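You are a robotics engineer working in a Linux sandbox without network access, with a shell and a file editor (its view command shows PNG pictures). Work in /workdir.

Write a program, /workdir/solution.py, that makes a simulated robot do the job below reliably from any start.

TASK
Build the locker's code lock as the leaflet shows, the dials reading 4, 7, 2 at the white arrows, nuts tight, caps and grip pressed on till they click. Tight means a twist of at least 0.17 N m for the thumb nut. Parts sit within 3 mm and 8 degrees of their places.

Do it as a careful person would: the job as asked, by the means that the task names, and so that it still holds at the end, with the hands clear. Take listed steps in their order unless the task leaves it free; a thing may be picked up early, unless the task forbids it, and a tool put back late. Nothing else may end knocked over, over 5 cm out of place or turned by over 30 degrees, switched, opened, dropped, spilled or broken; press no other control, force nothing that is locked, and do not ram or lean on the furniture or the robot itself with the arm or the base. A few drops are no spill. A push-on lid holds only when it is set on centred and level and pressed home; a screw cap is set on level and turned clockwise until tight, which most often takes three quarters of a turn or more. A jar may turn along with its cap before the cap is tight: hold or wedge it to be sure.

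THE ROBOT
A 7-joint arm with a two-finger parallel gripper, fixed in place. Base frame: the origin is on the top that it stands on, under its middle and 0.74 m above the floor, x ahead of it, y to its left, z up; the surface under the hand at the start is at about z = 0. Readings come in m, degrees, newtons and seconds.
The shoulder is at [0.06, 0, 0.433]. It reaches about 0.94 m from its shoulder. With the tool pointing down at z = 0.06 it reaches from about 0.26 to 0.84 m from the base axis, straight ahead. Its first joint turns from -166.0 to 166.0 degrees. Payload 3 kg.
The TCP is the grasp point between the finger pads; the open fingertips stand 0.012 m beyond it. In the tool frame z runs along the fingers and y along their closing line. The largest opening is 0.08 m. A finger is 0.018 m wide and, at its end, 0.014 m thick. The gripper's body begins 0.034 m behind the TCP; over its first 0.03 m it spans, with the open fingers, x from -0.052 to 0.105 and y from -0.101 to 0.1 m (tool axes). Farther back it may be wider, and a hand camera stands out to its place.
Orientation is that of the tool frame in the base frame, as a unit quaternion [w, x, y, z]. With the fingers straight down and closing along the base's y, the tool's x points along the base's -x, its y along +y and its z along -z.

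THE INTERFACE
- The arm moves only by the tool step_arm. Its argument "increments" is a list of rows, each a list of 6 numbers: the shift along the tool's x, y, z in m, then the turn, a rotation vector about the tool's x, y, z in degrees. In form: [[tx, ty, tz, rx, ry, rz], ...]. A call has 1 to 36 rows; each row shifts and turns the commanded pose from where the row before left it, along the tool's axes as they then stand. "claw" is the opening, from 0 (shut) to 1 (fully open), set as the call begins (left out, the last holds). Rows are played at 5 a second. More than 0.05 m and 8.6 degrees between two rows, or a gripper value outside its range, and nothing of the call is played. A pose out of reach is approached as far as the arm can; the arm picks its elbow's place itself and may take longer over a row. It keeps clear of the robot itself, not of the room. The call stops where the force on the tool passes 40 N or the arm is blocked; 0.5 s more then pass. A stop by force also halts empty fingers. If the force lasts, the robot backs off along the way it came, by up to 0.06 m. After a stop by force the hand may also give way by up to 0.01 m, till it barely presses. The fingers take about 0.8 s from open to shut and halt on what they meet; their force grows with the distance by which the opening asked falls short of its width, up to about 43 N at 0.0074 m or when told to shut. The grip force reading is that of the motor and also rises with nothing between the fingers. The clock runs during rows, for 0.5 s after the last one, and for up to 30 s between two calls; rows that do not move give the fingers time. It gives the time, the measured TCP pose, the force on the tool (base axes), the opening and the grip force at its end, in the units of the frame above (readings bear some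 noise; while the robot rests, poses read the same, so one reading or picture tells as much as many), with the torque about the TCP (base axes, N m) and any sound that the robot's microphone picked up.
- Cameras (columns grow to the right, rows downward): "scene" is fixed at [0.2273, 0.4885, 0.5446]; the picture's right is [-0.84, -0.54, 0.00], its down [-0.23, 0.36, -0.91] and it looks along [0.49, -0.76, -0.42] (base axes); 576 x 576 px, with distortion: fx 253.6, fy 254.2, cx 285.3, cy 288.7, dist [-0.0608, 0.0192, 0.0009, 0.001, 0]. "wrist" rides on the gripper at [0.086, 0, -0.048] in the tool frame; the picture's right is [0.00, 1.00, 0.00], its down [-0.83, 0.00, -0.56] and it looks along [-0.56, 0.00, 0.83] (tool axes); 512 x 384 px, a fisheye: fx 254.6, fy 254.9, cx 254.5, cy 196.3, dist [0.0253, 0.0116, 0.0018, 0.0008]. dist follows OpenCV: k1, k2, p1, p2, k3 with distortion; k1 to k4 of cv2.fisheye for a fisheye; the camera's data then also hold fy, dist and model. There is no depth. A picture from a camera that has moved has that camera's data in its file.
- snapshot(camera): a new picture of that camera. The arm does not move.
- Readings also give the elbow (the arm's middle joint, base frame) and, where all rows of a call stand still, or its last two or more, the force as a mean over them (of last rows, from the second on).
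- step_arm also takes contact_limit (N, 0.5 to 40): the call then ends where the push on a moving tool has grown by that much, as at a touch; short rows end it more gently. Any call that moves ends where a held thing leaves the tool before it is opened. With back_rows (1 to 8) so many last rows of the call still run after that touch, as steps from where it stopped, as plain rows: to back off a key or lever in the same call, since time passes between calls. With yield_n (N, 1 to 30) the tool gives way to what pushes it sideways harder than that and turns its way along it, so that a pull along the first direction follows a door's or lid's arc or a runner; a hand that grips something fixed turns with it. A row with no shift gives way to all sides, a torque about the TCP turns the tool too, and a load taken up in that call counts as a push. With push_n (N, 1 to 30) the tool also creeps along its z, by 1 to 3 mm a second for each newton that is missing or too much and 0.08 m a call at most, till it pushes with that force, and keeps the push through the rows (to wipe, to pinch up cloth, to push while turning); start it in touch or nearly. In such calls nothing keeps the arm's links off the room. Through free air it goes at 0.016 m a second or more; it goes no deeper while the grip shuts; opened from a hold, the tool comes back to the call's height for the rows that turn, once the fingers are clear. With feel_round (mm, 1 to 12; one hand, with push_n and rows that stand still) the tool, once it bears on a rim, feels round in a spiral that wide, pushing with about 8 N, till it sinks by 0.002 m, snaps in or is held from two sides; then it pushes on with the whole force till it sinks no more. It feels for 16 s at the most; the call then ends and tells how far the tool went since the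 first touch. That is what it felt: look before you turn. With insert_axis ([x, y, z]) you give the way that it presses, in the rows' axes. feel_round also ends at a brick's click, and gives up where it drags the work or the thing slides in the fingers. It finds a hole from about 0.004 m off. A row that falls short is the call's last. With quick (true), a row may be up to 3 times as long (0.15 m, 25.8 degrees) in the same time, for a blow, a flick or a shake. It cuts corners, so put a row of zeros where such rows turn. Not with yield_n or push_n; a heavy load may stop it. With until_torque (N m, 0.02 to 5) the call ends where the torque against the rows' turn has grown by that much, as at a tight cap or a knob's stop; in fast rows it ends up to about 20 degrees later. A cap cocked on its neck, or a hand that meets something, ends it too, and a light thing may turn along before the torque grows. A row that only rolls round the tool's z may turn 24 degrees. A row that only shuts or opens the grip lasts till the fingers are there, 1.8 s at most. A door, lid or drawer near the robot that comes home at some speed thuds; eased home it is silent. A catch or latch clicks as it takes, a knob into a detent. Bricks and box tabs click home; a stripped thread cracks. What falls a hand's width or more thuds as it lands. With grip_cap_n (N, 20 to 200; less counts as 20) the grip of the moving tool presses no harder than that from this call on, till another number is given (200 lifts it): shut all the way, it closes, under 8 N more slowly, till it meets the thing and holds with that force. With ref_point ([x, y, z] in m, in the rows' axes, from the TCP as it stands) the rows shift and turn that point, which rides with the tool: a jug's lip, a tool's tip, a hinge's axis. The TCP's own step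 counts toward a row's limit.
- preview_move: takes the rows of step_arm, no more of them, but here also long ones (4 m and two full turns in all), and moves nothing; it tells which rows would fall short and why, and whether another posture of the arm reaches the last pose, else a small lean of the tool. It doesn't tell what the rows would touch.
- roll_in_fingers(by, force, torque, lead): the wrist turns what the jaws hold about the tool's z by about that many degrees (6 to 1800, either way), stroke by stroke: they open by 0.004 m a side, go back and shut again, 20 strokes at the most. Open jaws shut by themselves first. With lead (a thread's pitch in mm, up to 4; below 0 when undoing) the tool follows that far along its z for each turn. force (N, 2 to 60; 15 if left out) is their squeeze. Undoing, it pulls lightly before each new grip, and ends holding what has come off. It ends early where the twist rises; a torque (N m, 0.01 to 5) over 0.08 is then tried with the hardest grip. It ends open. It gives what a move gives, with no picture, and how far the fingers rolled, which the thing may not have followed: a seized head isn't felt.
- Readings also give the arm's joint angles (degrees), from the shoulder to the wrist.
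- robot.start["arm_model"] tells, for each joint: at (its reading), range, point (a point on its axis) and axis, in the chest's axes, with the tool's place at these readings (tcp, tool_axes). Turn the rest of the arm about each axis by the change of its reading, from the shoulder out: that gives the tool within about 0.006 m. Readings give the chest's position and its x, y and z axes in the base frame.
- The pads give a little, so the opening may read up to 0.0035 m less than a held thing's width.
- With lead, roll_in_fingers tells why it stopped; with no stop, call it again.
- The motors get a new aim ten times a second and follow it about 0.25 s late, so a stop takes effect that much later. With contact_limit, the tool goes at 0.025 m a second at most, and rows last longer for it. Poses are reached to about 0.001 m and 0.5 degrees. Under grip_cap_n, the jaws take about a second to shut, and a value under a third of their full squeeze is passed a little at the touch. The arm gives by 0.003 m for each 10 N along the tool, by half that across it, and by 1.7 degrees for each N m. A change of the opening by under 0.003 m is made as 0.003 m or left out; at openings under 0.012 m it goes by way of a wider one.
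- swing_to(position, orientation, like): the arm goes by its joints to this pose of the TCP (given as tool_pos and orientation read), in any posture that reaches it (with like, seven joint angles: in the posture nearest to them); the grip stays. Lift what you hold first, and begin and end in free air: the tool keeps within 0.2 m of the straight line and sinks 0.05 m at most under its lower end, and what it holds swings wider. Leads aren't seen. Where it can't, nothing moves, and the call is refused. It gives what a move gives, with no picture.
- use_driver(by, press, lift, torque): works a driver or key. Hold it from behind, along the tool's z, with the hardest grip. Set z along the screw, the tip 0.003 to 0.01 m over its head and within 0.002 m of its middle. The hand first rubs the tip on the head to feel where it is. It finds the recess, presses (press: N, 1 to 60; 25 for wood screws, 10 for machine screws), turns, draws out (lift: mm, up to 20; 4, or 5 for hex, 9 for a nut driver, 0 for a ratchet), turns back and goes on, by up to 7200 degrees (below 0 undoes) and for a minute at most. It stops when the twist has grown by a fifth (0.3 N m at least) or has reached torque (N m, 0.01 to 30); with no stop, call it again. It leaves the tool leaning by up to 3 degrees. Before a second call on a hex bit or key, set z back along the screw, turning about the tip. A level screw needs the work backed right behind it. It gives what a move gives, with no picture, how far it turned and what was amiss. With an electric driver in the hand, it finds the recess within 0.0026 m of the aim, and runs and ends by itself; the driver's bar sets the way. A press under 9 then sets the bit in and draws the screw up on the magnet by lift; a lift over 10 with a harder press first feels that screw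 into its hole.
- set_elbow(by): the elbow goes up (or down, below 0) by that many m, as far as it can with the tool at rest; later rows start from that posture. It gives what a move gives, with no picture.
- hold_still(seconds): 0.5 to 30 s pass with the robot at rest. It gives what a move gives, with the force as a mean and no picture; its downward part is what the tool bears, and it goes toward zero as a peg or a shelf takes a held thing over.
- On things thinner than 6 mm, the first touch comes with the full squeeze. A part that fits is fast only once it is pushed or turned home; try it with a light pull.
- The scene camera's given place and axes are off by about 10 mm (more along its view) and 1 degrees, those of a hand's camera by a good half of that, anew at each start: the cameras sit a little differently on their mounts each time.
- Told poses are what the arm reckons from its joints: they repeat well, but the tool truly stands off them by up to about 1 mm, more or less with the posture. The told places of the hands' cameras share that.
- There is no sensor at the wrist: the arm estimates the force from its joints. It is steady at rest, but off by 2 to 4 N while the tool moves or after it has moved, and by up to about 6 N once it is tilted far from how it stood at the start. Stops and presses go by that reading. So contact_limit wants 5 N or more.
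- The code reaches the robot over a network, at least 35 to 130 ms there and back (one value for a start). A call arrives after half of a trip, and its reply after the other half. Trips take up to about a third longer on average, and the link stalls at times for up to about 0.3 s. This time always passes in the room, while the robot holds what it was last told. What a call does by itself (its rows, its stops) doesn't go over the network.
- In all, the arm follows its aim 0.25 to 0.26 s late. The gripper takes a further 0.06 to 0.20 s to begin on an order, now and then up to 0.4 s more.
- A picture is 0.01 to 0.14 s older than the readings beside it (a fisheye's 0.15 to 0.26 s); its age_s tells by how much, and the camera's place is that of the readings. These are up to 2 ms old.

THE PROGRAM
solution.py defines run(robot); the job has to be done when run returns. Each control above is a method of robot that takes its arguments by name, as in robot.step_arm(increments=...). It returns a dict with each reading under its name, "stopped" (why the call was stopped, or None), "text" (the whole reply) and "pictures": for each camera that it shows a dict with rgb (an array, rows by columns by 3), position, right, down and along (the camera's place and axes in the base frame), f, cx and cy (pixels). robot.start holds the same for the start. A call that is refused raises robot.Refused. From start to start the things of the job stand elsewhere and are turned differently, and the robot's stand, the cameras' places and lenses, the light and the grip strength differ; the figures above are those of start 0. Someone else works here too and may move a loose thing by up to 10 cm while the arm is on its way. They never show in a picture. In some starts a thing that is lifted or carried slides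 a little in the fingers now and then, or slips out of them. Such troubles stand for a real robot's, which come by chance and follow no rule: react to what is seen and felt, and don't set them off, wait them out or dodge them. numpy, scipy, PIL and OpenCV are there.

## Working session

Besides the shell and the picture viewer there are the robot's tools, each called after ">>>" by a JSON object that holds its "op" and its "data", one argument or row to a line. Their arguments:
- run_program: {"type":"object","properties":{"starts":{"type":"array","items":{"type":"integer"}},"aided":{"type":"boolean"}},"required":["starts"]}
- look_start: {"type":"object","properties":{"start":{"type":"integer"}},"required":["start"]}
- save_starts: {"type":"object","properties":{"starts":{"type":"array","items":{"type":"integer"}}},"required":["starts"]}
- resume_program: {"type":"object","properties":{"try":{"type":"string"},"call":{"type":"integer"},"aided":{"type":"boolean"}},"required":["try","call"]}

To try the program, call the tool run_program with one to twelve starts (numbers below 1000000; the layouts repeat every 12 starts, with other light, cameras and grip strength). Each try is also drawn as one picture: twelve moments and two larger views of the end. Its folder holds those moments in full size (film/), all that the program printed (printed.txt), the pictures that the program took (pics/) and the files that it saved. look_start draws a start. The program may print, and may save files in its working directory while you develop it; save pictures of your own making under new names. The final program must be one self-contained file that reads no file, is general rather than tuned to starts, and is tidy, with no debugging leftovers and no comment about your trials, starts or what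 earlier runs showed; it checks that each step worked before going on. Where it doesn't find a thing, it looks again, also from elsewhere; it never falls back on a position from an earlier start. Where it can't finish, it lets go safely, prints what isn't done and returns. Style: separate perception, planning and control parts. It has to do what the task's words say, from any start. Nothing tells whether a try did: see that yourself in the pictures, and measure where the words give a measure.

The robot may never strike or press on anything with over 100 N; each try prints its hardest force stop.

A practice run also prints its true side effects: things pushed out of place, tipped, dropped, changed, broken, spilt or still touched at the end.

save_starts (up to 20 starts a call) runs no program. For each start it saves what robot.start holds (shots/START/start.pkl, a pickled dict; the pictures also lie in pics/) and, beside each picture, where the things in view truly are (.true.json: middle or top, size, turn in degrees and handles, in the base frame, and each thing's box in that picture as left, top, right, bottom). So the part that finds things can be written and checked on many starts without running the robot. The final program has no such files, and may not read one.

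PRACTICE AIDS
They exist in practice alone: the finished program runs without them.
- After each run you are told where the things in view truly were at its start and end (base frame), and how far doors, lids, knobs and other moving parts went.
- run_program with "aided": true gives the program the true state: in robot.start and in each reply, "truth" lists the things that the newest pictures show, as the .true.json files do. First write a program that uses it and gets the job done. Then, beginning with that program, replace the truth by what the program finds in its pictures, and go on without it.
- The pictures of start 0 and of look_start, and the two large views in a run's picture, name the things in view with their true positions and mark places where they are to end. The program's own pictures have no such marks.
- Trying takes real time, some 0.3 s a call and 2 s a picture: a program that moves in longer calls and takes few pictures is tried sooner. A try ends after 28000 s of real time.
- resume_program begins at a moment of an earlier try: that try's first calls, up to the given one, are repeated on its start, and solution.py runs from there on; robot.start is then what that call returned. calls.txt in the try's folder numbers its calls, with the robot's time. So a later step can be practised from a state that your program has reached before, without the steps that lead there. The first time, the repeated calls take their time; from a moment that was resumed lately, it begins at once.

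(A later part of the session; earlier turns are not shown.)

View /tmp/all_scene.png

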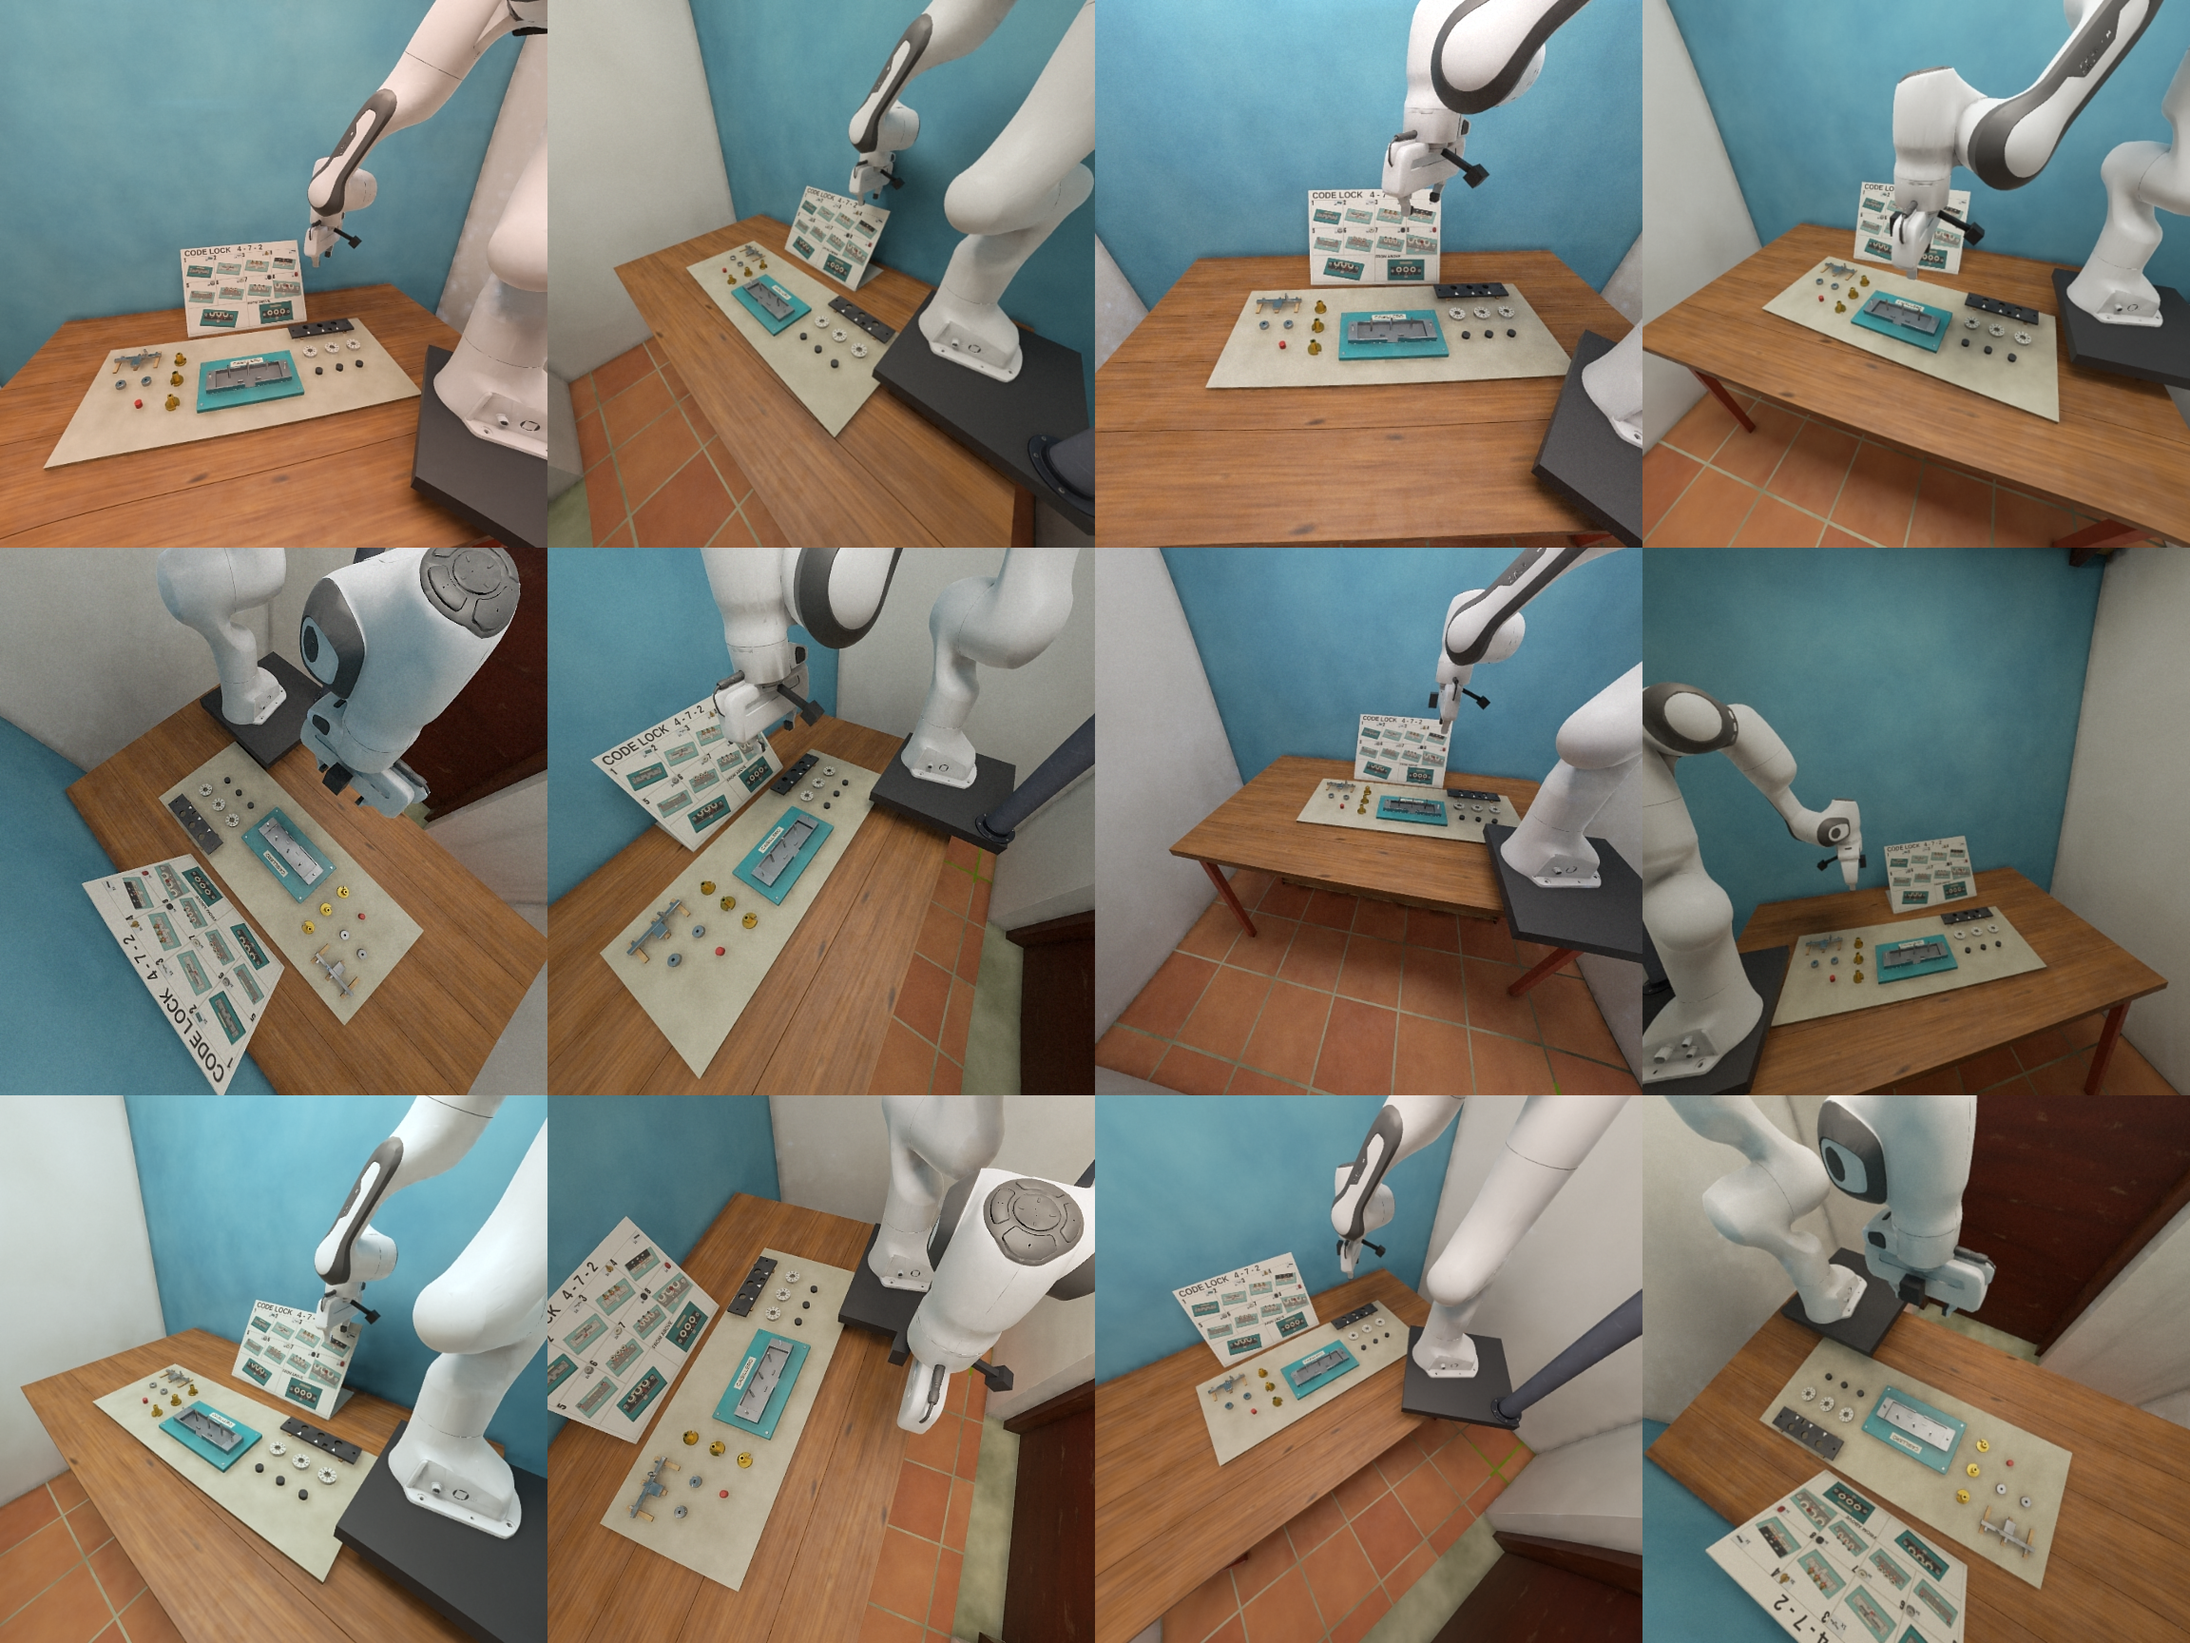

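View /tmp/all_wrist.png

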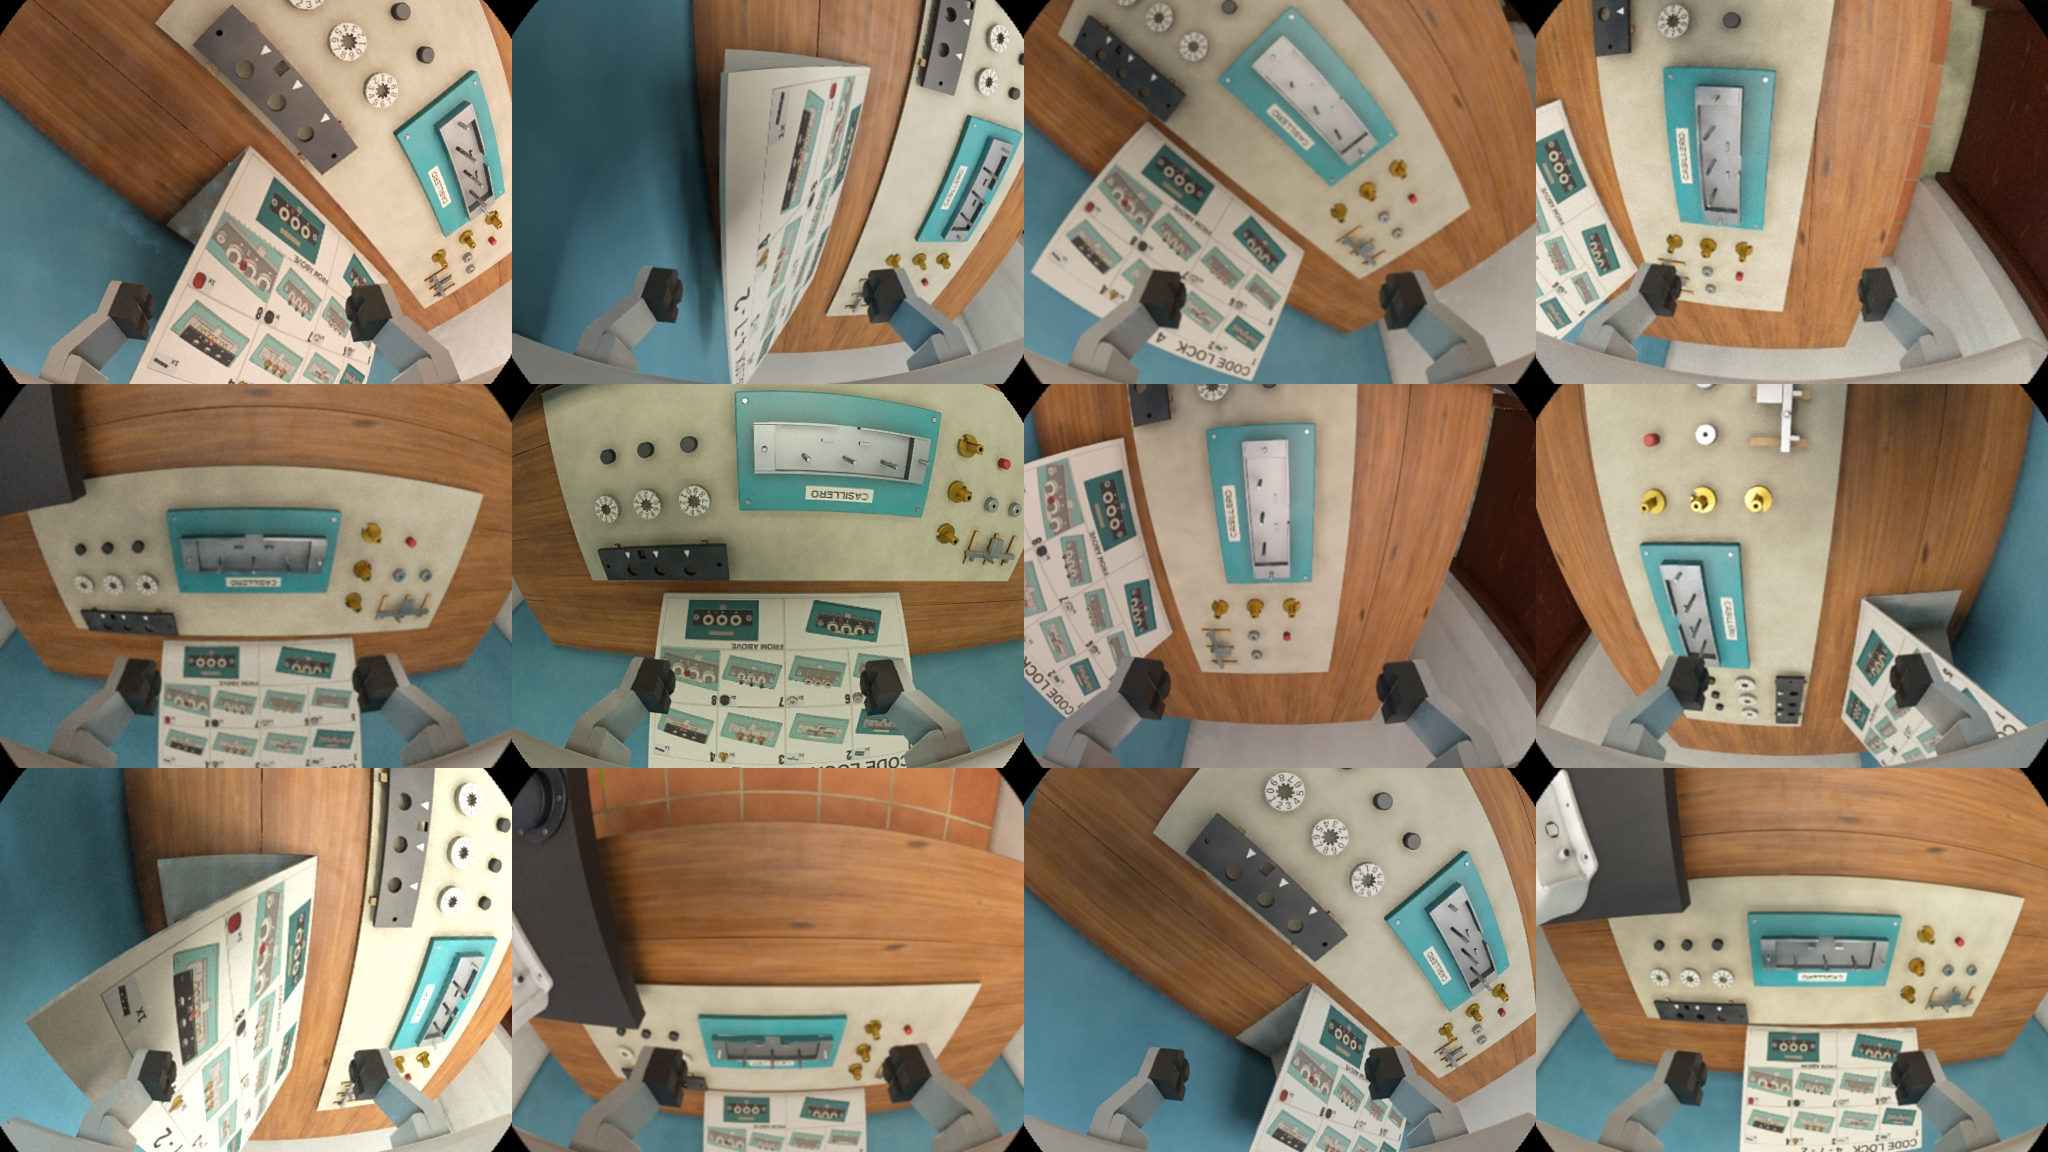

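```bash
mkdir -p /workdir/dev; cd /workdir; cat > dev/base.py <<'E'
import numpy as np, pickle, cv2
from scipy.spatial.transform import Rotation as Rot

def quat_to_R(q):
    return Rot.from_quat([q[1], q[2], q[3], q[0]]).as_matrix()
def R_to_quat(R):
    x, y, z, w = Rot.from_matrix(R).as_quat()
    return [float(w), float(x), float(y), float(z)]
def Rz(d): return Rot.from_euler('z', d, degrees=True).as_matrix()
def Ry(d): return Rot.from_euler('y', d, degrees=True).as_matrix()
def Rx(d): return Rot.from_euler('x', d, degrees=True).as_matrix()
DOWN = np.diag([-1., 1., -1.])
CAM_P = np.array([0.086, 0, -0.048])

class Arm:
    def __init__(s, robot):
        s.robot = robot
        s.r = robot.start
        s.p = np.array(s.r['tool_pos']); s.R = quat_to_R(s.r['orientation'])
        s.n = 0
    def take(s, r):
        s.r = r
        return r
    def meas(s):
        return np.array(s.r['tool_pos']), quat_to_R(s.r['orientation'])
    def rows(s, p0, R0, p, R, step=0.045, turn=8.0):
        rv = Rot.from_matrix(R0.T @ R).as_rotvec()
        n = max(1, int(np.ceil(np.linalg.norm(p - p0) / step)), int(np.ceil(np.degrees(np.linalg.norm(rv)) / turn)))
        out = []
        for i in range(n):
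            Ri = R0 @ Rot.from_rotvec(rv * i / n).as_matrix()
            out.append([float(v) for v in np.r_[Ri.T @ (p - p0) / n, np.degrees(rv) / n]])
        return out
    def go(s, p, R=None, step=0.04, turn=8.0, rest=0, **kw):
        p = np.array(p, float)
        p0, R0 = s.meas()
        R = R0 if R is None else R
        rows = s.rows(p0, R0, p, R, step, turn) + [[0.] * 6] * rest
        for i in range(0, len(rows), 36):
            r = s.take(s.robot.step_arm(increments=rows[i:i + 36], **kw))
            if r['stopped']: print('STOPPED', r['stopped']); break
        return r
    def snap(s, name, cam='wrist'):
        r = s.robot.snapshot(camera=cam)
        pickle.dump({'r': r, 'last': {k: v for k, v in s.r.items() if k != 'pictures'}}, open(name + '.pkl', 'wb'))
        return r
E
cat > dev/e1.py <<'E'
def run(robot):
    a = Arm(robot)
    print(robot.start.get('truth'))
    door = np.array([0.273, 0.451, 0]); Rd = Rz(-90)
    r = a.go([0.3, 0.45, 0.33], DOWN, rest=2)
    print(r['text']); print({k: v for k, v in r.items() if k not in ('pictures', 'text')}, list(r.get('pictures', {}).keys()))
    r = a.snap('top'); print(r['text']); print({k: v for k, v in r.items() if k not in ('pictures', 'text')})
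    print(robot.preview_move(increments=[[0.5,0,0,0,0,0]]))
    print(robot.preview_move(increments=[[-0.6,0,0,0,0,0]]))
    R = Ry(-25) @ DOWN
    for k, (y, z) in enumerate([(0.45, 0.27), (0.35, 0.22), (0.55, 0.22)]):
        cam = np.array([0.34, y, z])
        a.go(cam - R @ CAM_P, R, rest=2)
        a.snap('leaf%d' % k)
E
cat dev/base.py dev/e1.py > solution.py
```

```text
(no output)
```

>>> {"op": "run_program", "data": {
  "starts": [5],
  "aided": true
}}

```text
start 5: the program ran to its end; ended at 7 s after 10 calls; force stops 0; side effects: none; picture: runs/003_start5/film.png
truly, at the start (base frame, m): small locker door middle [0.273, 0.451, 0.042], turned -90.0 degrees; lock bolt middle [0.395, 0.766, 0.035], turned -90.0 degrees; lock cover middle [0.427, 0.191, 0.024], turned -90.0 degrees; notched wheel middle [0.234, 0.641, 0.029], turned -40.0 degrees; number dial middle [0.333, 0.261, 0.018], turned -70.0 degrees; notched wheel middle [0.304, 0.641, 0.029], turned -125.0 degrees; number dial middle [0.333, 0.191, 0.018], turned -170.0 degrees; notched wheel middle [0.373, 0.641, 0.029], turned 10.0 degrees; number dial middle [0.333, 0.121, 0.018], turned 40.0 degrees; dial cap middle [0.258, 0.261, 0.019], turned -90.0 degrees; dial cap middle [0.258, 0.201, 0.019], turned -90.0 degrees; dial cap middle [0.258, 0.141, 0.019], turned -90.0 degrees; thumb nut middle [0.314, 0.721, 0.019], turned -90.0 degrees; thumb nut middle [0.314, 0.786, 0.019], turned -90.0 degrees; bolt grip middle [0.244, 0.721, 0.021], turned -90.0 degrees; cream work board middle [0.303, 0.451, 0.01], turned -90.0 degrees
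truly, at the end (base frame, m): small locker door middle [0.273, 0.451, 0.042], turned -90.0 degrees; lock bolt middle [0.395, 0.766, 0.035], turned -90.0 degrees; lock cover middle [0.427, 0.191, 0.024], turned -90.0 degrees; notched wheel middle [0.234, 0.641, 0.029], turned -40.0 degrees; number dial middle [0.333, 0.261, 0.018], turned -70.0 degrees; notched wheel middle [0.304, 0.641, 0.029], turned -125.0 degrees; number dial middle [0.333, 0.191, 0.018], turned -170.0 degrees; notched wheel middle [0.373, 0.641, 0.029], turned 10.0 degrees; number dial middle [0.333, 0.121, 0.018], turned 40.0 degrees; dial cap middle [0.258, 0.261, 0.019], turned -90.0 degrees; dial cap middle [0.258, 0.201, 0.019], turned -90.0 degrees; dial cap middle [0.258, 0.141, 0.019], turned -90.0 degrees; thumb nut middle [0.314, 0.721, 0.019], turned -90.0 degrees; thumb nut middle [0.314, 0.786, 0.019], turned -90.0 degrees; bolt grip middle [0.244, 0.721, 0.021], turned -90.0 degrees; code lock leaflet middle [0.595, 0.384, 0.133], turned -90.0 degrees
osture reaches the last pose from here)', 'would fall short': 'row 1 (row 1: the arm is stretched; short by 0.179 m and 0.0 degrees; no clear posture reaches the last pose from here)', 'truth': [{'name': 'small locker door', 'centre': [0.273, 0.451, 0.042], 'size': [0.26, 0.15, 0.06], 'yaw': -90.0, 'tilt': 0, 'foot_top_z': [0.012, 0.072]}, {'name': 'lock bolt', 'centre': [0.395, 0.766, 0.035], 'size': [0.132, 0.048, 0.033], 'yaw': -90.0, 'tilt': 0, 'foot_top_z': [0.018, 0.051]}, {'name': 'lock cover', 'centre': [0.427, 0.191, 0.024], 'size': [0.216, 0.058, 0.008], 'yaw': -90.0, 'tilt': 0, 'foot_top_z': [0.02, 0.028]}, {'name': 'notched wheel', 'centre': [0.234, 0.641, 0.029], 'size': [0.034, 0.033, 0.033], 'yaw': -40.0, 'tilt': 0, 'foot_top_z':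 [0.012, 0.045]}, {'name': 'number dial', 'centre': [0.333, 0.261, 0.018], 'size': [0.042, 0.04, 0.012], 'yaw': -70.0, 'tilt': 0, 'foot_top_z': [0.012, 0.024]}, {'name': 'notched wheel', 'centre': [0.304, 0.641, 0.029], 'size': [0.034, 0.033, 0.033], 'yaw': -125.0, 'tilt': 0, 'foot_top_z': [0.012, 0.045]}, {'name': 'number dial', 'centre': [0.333, 0.191, 0.018], 'size': [0.042, 0.04, 0.012], 'yaw': -170.0, 'tilt': 0, 'foot_top_z': [0.012, 0.024]}, {'name': 'notched wheel', 'centre': [0.373, 0.641, 0.029], 'size': [0.034, 0.033, 0.033], 'yaw': 10.0, 'tilt': 0, 'foot_top_z': [0.012, 0.045]}, {'name': 'number dial', 'centre': [0.333, 0.121, 0.018], 'size': [0.042, 0.04, 0.012], 'yaw': 40.0, 'tilt': 0, 'foot_top_z': [0.012, 0.024]}, {'name': 'dial cap', 'centre': [0.258, 0.261, 0.019], 'size': [0.021, 0.021, 0.013], 'yaw': -90.0, 'tilt': 0, 'foot_top_z': [0.012, 0.025]}, {'name': 'dial cap', 'centre': [0.258, 0.201, 0.019], 'size': [0.021, 0.021, 0.013], 'yaw': -90.0, 'tilt': 0, 'foot_top_z': [0.012, 0.025]}, {'name': 'dial cap', 'centre': [0.258, 0.141, 0.019], 'size': [0.021, 0.021, 0.013], 'yaw': -90.0, 'tilt': 0, 'foot_top_z': [0.012, 0.025]}, {'name': 'thumb nut', 'centre': [0.314, 0.721, 0.019], 'size': [0.024, 0.023, 0.013], 'yaw': -90.0, 'tilt': 0, 'foot_top_z': [0.012, 0.025]}, {'name': 'thumb nut', 'centre': [0.314, 0.786, 0.019], 'size': [0.024, 0.023, 0.013], 'yaw': -90.0, 'tilt': 0, 'foot_top_z': [0.012, 0.025]}, {'name': 'bolt grip', 'centre': [0.244, 0.721, 0.021], 'size': [0.016, 0.016, 0.018], 'yaw': -90.0, 'tilt': 0, 'foot_top_z': [0.012, 0.03]}, {'name': 'cream work board', 'centre': [0.303, 0.451, 0.01], 'size': [0.84, 0.33, 0.02], 'yaw': -90.0, 'tilt': 0, 'foot_top_z': [0.0, 0.02]}], 'pictures': {}}
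```

```bash
cd /workdir; ls -R runs/003_start5; cat runs/003_start5/calls.txt; sed -e "s/'truth': .*\]}\]/TRUTH/" runs/003_start5/printed.txt | cut -c1-1500 | tail -n +2
```

```text
runs/003_start5:
calls.txt
film
film.png
leaf0.pkl
leaf1.pkl
leaf2.pkl
pics
printed.txt
solution.py
top.pkl

runs/003_start5/film:
00_0s.png
01_0s.png
02_0s.png
03_5s.png
04_5s.png
05_5s.png
06_5s.png
07_5s.png
08_5s.png
09_7s.png
10_7s.png
11_7s.png

runs/003_start5/pics:
000_scene.json
000_scene.png
000_wrist.json
000_wrist.png
002_wrist.json
002_wrist.png
006_wrist.json
006_wrist.png
009_wrist.json
009_wrist.png
011_wrist.json
011_wrist.png
1 1.6 s step_arm
2 1.6 s snapshot
3 1.6 s preview_move
4 1.7 s preview_move
5 3.5 s step_arm
6 3.5 s snapshot
7 5.0 s step_arm
8 5.1 s snapshot
9 7.2 s step_arm
10 7.3 s snapshot
time: 1.6
tool_pos: [0.2999, 0.4497, 0.33]
orientation: [0.0, 0.0, 1.0, -0.001]
wrist_force: [0.4, 0.4, -0.5]
mean force: [0.55, 0.75, -0.13]
torque: [-0.04, -0.1, -0.03]
opening: 0.08
gripper_force: 0.0
joint angles: [54.4, 1.4, 7.5, 133.0, -0.2, 45.7, 62.1]
elbow: [0.103, 0.079, 0.7471]
joints allow a turn about the tool's z of: [50.0, -270.0]
chest position: [0.0001, -0.0001, 0.4331]
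chest axes: [[1.0, 0.0, 0.0], [0.0, 1.0, 0.0], [0.0, 0.0, 1.0]]
{'stopped': None, 'time': 1.6, 'tool_pos': [0.2999, 0.4497, 0.33], 'orientation': [0.0, 0.0, 1.0, -0.001], 'wrist_force': [0.4, 0.4, -0.5], 'mean force': [0.55, 0.75, -0.13], 'torque': [-0.04, -0.1, -0.03], 'opening': 0.08, 'gripper_force': 0.0, 'joint angles': [54.4, 1.4, 7.5, 133.0, -0.2, 45.7, 62.1], 'elbow': [0.103, 0.079, 0.7471], "joints allow a turn about the tool's z of": [50.0, -270.0], 'chest position': [0.0001, -0.0001, 0.4331], 'chest axes': [[1.0, 0.0, 0.0], [0.0, 1.0, 0.0], [0.0, 0.0, 1.0]], TRUTH} []
taken
{'stopped': None, 'taken': '', TRUTH}
{'stopped': None, 'text': "would fall short: row 1 (row 1: the arm would meet the robot's body; short by 0.006 m and 0.0 degrees; another posture of the arm reaches the last pose)", 'would fall short': "row 1 (row 1: the arm would meet the robot's body; short by 0.006 m and 0.0 degrees; another posture of the arm reaches the last pose)", TRUTH, 'pictures': {}}
{'stopped': None, 'text': 'would fall short: row 1 (row 1: the arm is stretched; short by 0.179 m and 0.0 degrees; no clear posture reaches the last pose from here)', 'would fall short': 'row 1 (row 1: the arm is stretched; short by 0.179 m and 0.0 degrees; no clear posture reaches the last pose from here)', TRUTH, 'pictures': {}}
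```

View /workdir/runs/003_start5/film.png

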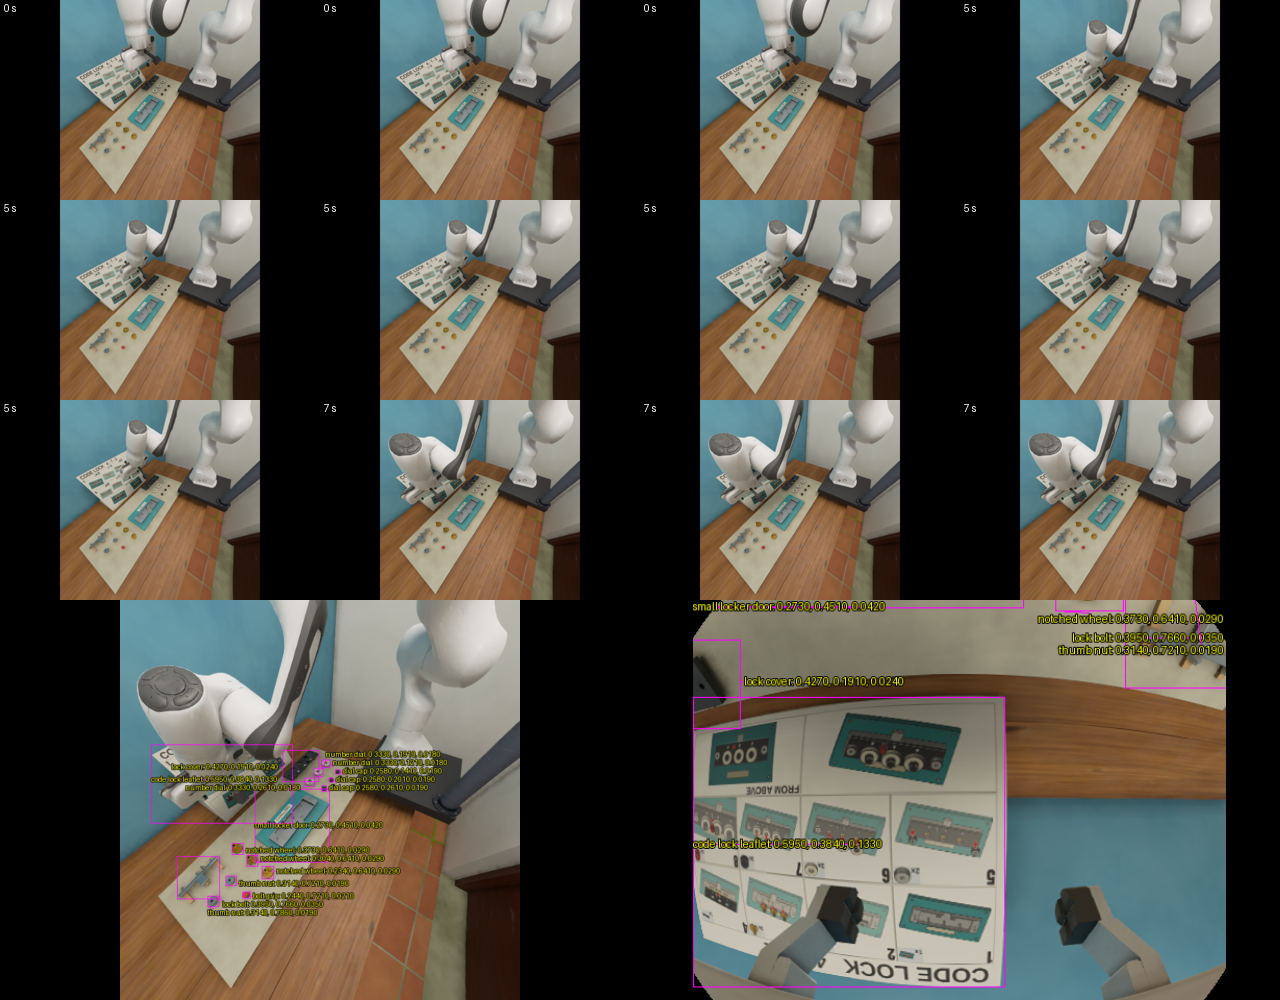

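```bash
cd /workdir; cat > dev/e1.py <<'E'
def run(robot):
    a = Arm(robot)
    a.go([0.3, 0.45, 0.3], DOWN, rest=2)
    R = Ry(-42) @ DOWN
    n = np.array([-np.cos(np.radians(25)), 0, np.sin(np.radians(25))]); u = np.array([np.sin(np.radians(25)), 0, np.cos(np.radians(25))])
    k = 0
    for j, h in enumerate([0.215, 0.135, 0.06]):
        ys = [0.384 + 0.105 * (i - 1.5) for i in range(4)]
        if j == 2: ys = [0.384 - 0.105, 0.384 + 0.105]
        if j == 1: ys = ys[::-1]
        for y in ys:
            cam = np.array([0.4985, y, 0]) + u * h + n * 0.105
            if j == 2: R = Ry(-32) @ DOWN; cam = cam + n * 0.01
            a.go(cam - R @ CAM_P, R, rest=3)
            a.snap('leaf%d' % k); k += 1
    a.go([0.35, 0.45, 0.2], DOWN, rest=2)
    # parts, seen from two sides
    for nm, (x, y) in dict(door=(0.273, 0.451), doorL=(0.273, 0.52), doorR=(0.273, 0.38), wheels=(0.304, 0.641), bolt=(0.39, 0.74), nut=(0.28, 0.721), dial=(0.31, 0.22), cover=(0.42, 0.191)).items():
        p, _ = a.meas()
        a.go([p[0], p[1], 0.13], DOWN)
        a.go([x + 0.02, y, 0.13], DOWN)
        a.go([x + 0.02, y, 0.09 if 'door' in nm else 0.07], DOWN, rest=3)
        a.snap(nm)
E
cat dev/base.py dev/e1.py > solution.py
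cat > dev/cam.py <<'E'
import numpy as np, cv2, pickle, json
from PIL import Image
def load(png):
    c = json.load(open(png.replace('.png', '.json')))
    c = {k: (np.array(v) if isinstance(v, list) else v) for k, v in c.items()}
    c['rgb'] = np.array(Image.open(png).convert('RGB'))
    return c
def project(c, P):
    P = np.asarray(P, float)
    d = P - c['position']
    x, y, z = d @ c['right'], d @ c['down'], d @ c['along']
    k = c['dist']
    if c['model'] == 'fisheye':
        r = np.hypot(x, y); t = np.arctan2(r, z)
        td = t * (1 + k[0]*t**2 + k[1]*t**4 + k[2]*t**6 + k[3]*t**8)
        s = td / np.maximum(r, 1e-12)
        u, v = x * s, y * s
    else:
        x, y = x / z, y / z; r2 = x*x + y*y
        f = 1 + k[0]*r2 + k[1]*r2**2 + k[4]*r2**3
        u = x*f + 2*k[2]*x*y + k[3]*(r2 + 2*x*x); v = y*f + k[2]*(r2 + 2*y*y) + 2*k[3]*x*y
    return np.stack([c['f']*u + c['cx'], c['fy']*v + c['cy']], -1)
def rect(c, o, ex, ey, w, h, res):
    U, V = np.meshgrid((np.arange(int(w/res)) + .5)*res - w/2, h/2 - (np.arange(int(h/res)) + .5)*res)
    P = np.array(o) + U[..., None]*np.array(ex) + V[..., None]*np.array(ey)
    uv = project(c, P).astype(np.float32)
    return cv2.remap(c['rgb'], uv[..., 0], uv[..., 1], cv2.INTER_CUBIC)
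E
```

```text
(no output)
```

>>> {"op": "run_program", "data": {
  "starts": [5]
}}

```text
start 5: the program ran to its end; ended at 56 s after 54 calls; force stops 0; side effects: none; picture: runs/004_start5/film.png
truly, at the start (base frame, m): small locker door middle [0.273, 0.451, 0.042], turned -90.0 degrees; lock bolt middle [0.395, 0.766, 0.035], turned -90.0 degrees; lock cover middle [0.427, 0.191, 0.024], turned -90.0 degrees; notched wheel middle [0.234, 0.641, 0.029], turned -40.0 degrees; number dial middle [0.333, 0.261, 0.018], turned -70.0 degrees; notched wheel middle [0.304, 0.641, 0.029], turned -125.0 degrees; number dial middle [0.333, 0.191, 0.018], turned -170.0 degrees; notched wheel middle [0.373, 0.641, 0.029], turned 10.0 degrees; number dial middle [0.333, 0.121, 0.018], turned 40.0 degrees; dial cap middle [0.258, 0.261, 0.019], turned -90.0 degrees; dial cap middle [0.258, 0.201, 0.019], turned -90.0 degrees; dial cap middle [0.258, 0.141, 0.019], turned -90.0 degrees; thumb nut middle [0.314, 0.721, 0.019], turned -90.0 degrees; thumb nut middle [0.314, 0.786, 0.019], turned -90.0 degrees; bolt grip middle [0.244, 0.721, 0.021], turned -90.0 degrees; cream work board middle [0.303, 0.451, 0.01], turned -90.0 degrees
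truly, at the end (base frame, m): small locker door middle [0.273, 0.451, 0.042], turned -90.0 degrees; lock bolt middle [0.395, 0.766, 0.035], turned -90.0 degrees; lock cover middle [0.427, 0.191, 0.024], turned -90.0 degrees; notched wheel middle [0.234, 0.641, 0.029], turned -40.0 degrees; number dial middle [0.333, 0.261, 0.018], turned -70.0 degrees; notched wheel middle [0.304, 0.641, 0.029], turned -125.0 degrees; number dial middle [0.333, 0.191, 0.018], turned -170.0 degrees; notched wheel middle [0.373, 0.641, 0.029], turned 10.0 degrees; number dial middle [0.333, 0.121, 0.018], turned 40.0 degrees; dial cap middle [0.258, 0.261, 0.019], turned -90.0 degrees; dial cap middle [0.258, 0.201, 0.019], turned -90.0 degrees; dial cap middle [0.258, 0.141, 0.019], turned -90.0 degrees; thumb nut middle [0.314, 0.721, 0.019], turned -90.0 degrees; thumb nut middle [0.314, 0.786, 0.019], turned -90.0 degrees; bolt grip middle [0.244, 0.721, 0.021], turned -90.0 degrees; code lock leaflet middle [0.595, 0.384, 0.133], turned -90.0 degrees
```

```bash
cd /workdir; ls runs/004_start5/pics; cat > /tmp/a.py <<'E'
import sys; sys.path.insert(0,'dev')
from cam import *
def L(n):
    r=pickle.load(open(f'runs/004_start5/{n}.pkl','rb'))['r']; return r['pictures']['wrist']
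u = np.array([np.sin(np.radians(25)), 0, np.cos(np.radians(25))])
ims=[]
for k in range(10):
    c=L('leaf%d'%k)
    h=[0.215]*4+[0.135]*4+[0.055]*2
    o=np.array([0.4985,c['position'][1],0])+u*h[k]
    ims.append(rect(c,o,[0,-1,0],u,0.125,0.10,0.00016))
order=[3,2,1,0,4,5,6,7,9,8]
ims=[ims[i] for i in order]
Image.fromarray(np.vstack([np.hstack(ims[0:2]),np.hstack(ims[2:4])])).save('/tmp/l1.png')
Image.fromarray(np.vstack([np.hstack(ims[4:6]),np.hstack(ims[6:8])])).save('/tmp/l2.png')
Image.fromarray(np.hstack(ims[8:10])).save('/tmp/l3.png')
E
python3 /tmp/a.py
```

```text
000_scene.json
000_scene.png
000_wrist.json
000_wrist.png
004_wrist.json
004_wrist.png
006_wrist.json
006_wrist.png
008_wrist.json
008_wrist.png
011_wrist.json
011_wrist.png
013_wrist.json
013_wrist.png
015_wrist.json
015_wrist.png
018_wrist.json
018_wrist.png
020_wrist.json
020_wrist.png
022_wrist.json
022_wrist.png
025_wrist.json
025_wrist.png
031_wrist.json
031_wrist.png
035_wrist.json
035_wrist.png
040_wrist.json
040_wrist.png
045_wrist.json
045_wrist.png
049_wrist.json
049_wrist.png
054_wrist.json
054_wrist.png
059_wrist.json
059_wrist.png
064_wrist.json
064_wrist.png
```

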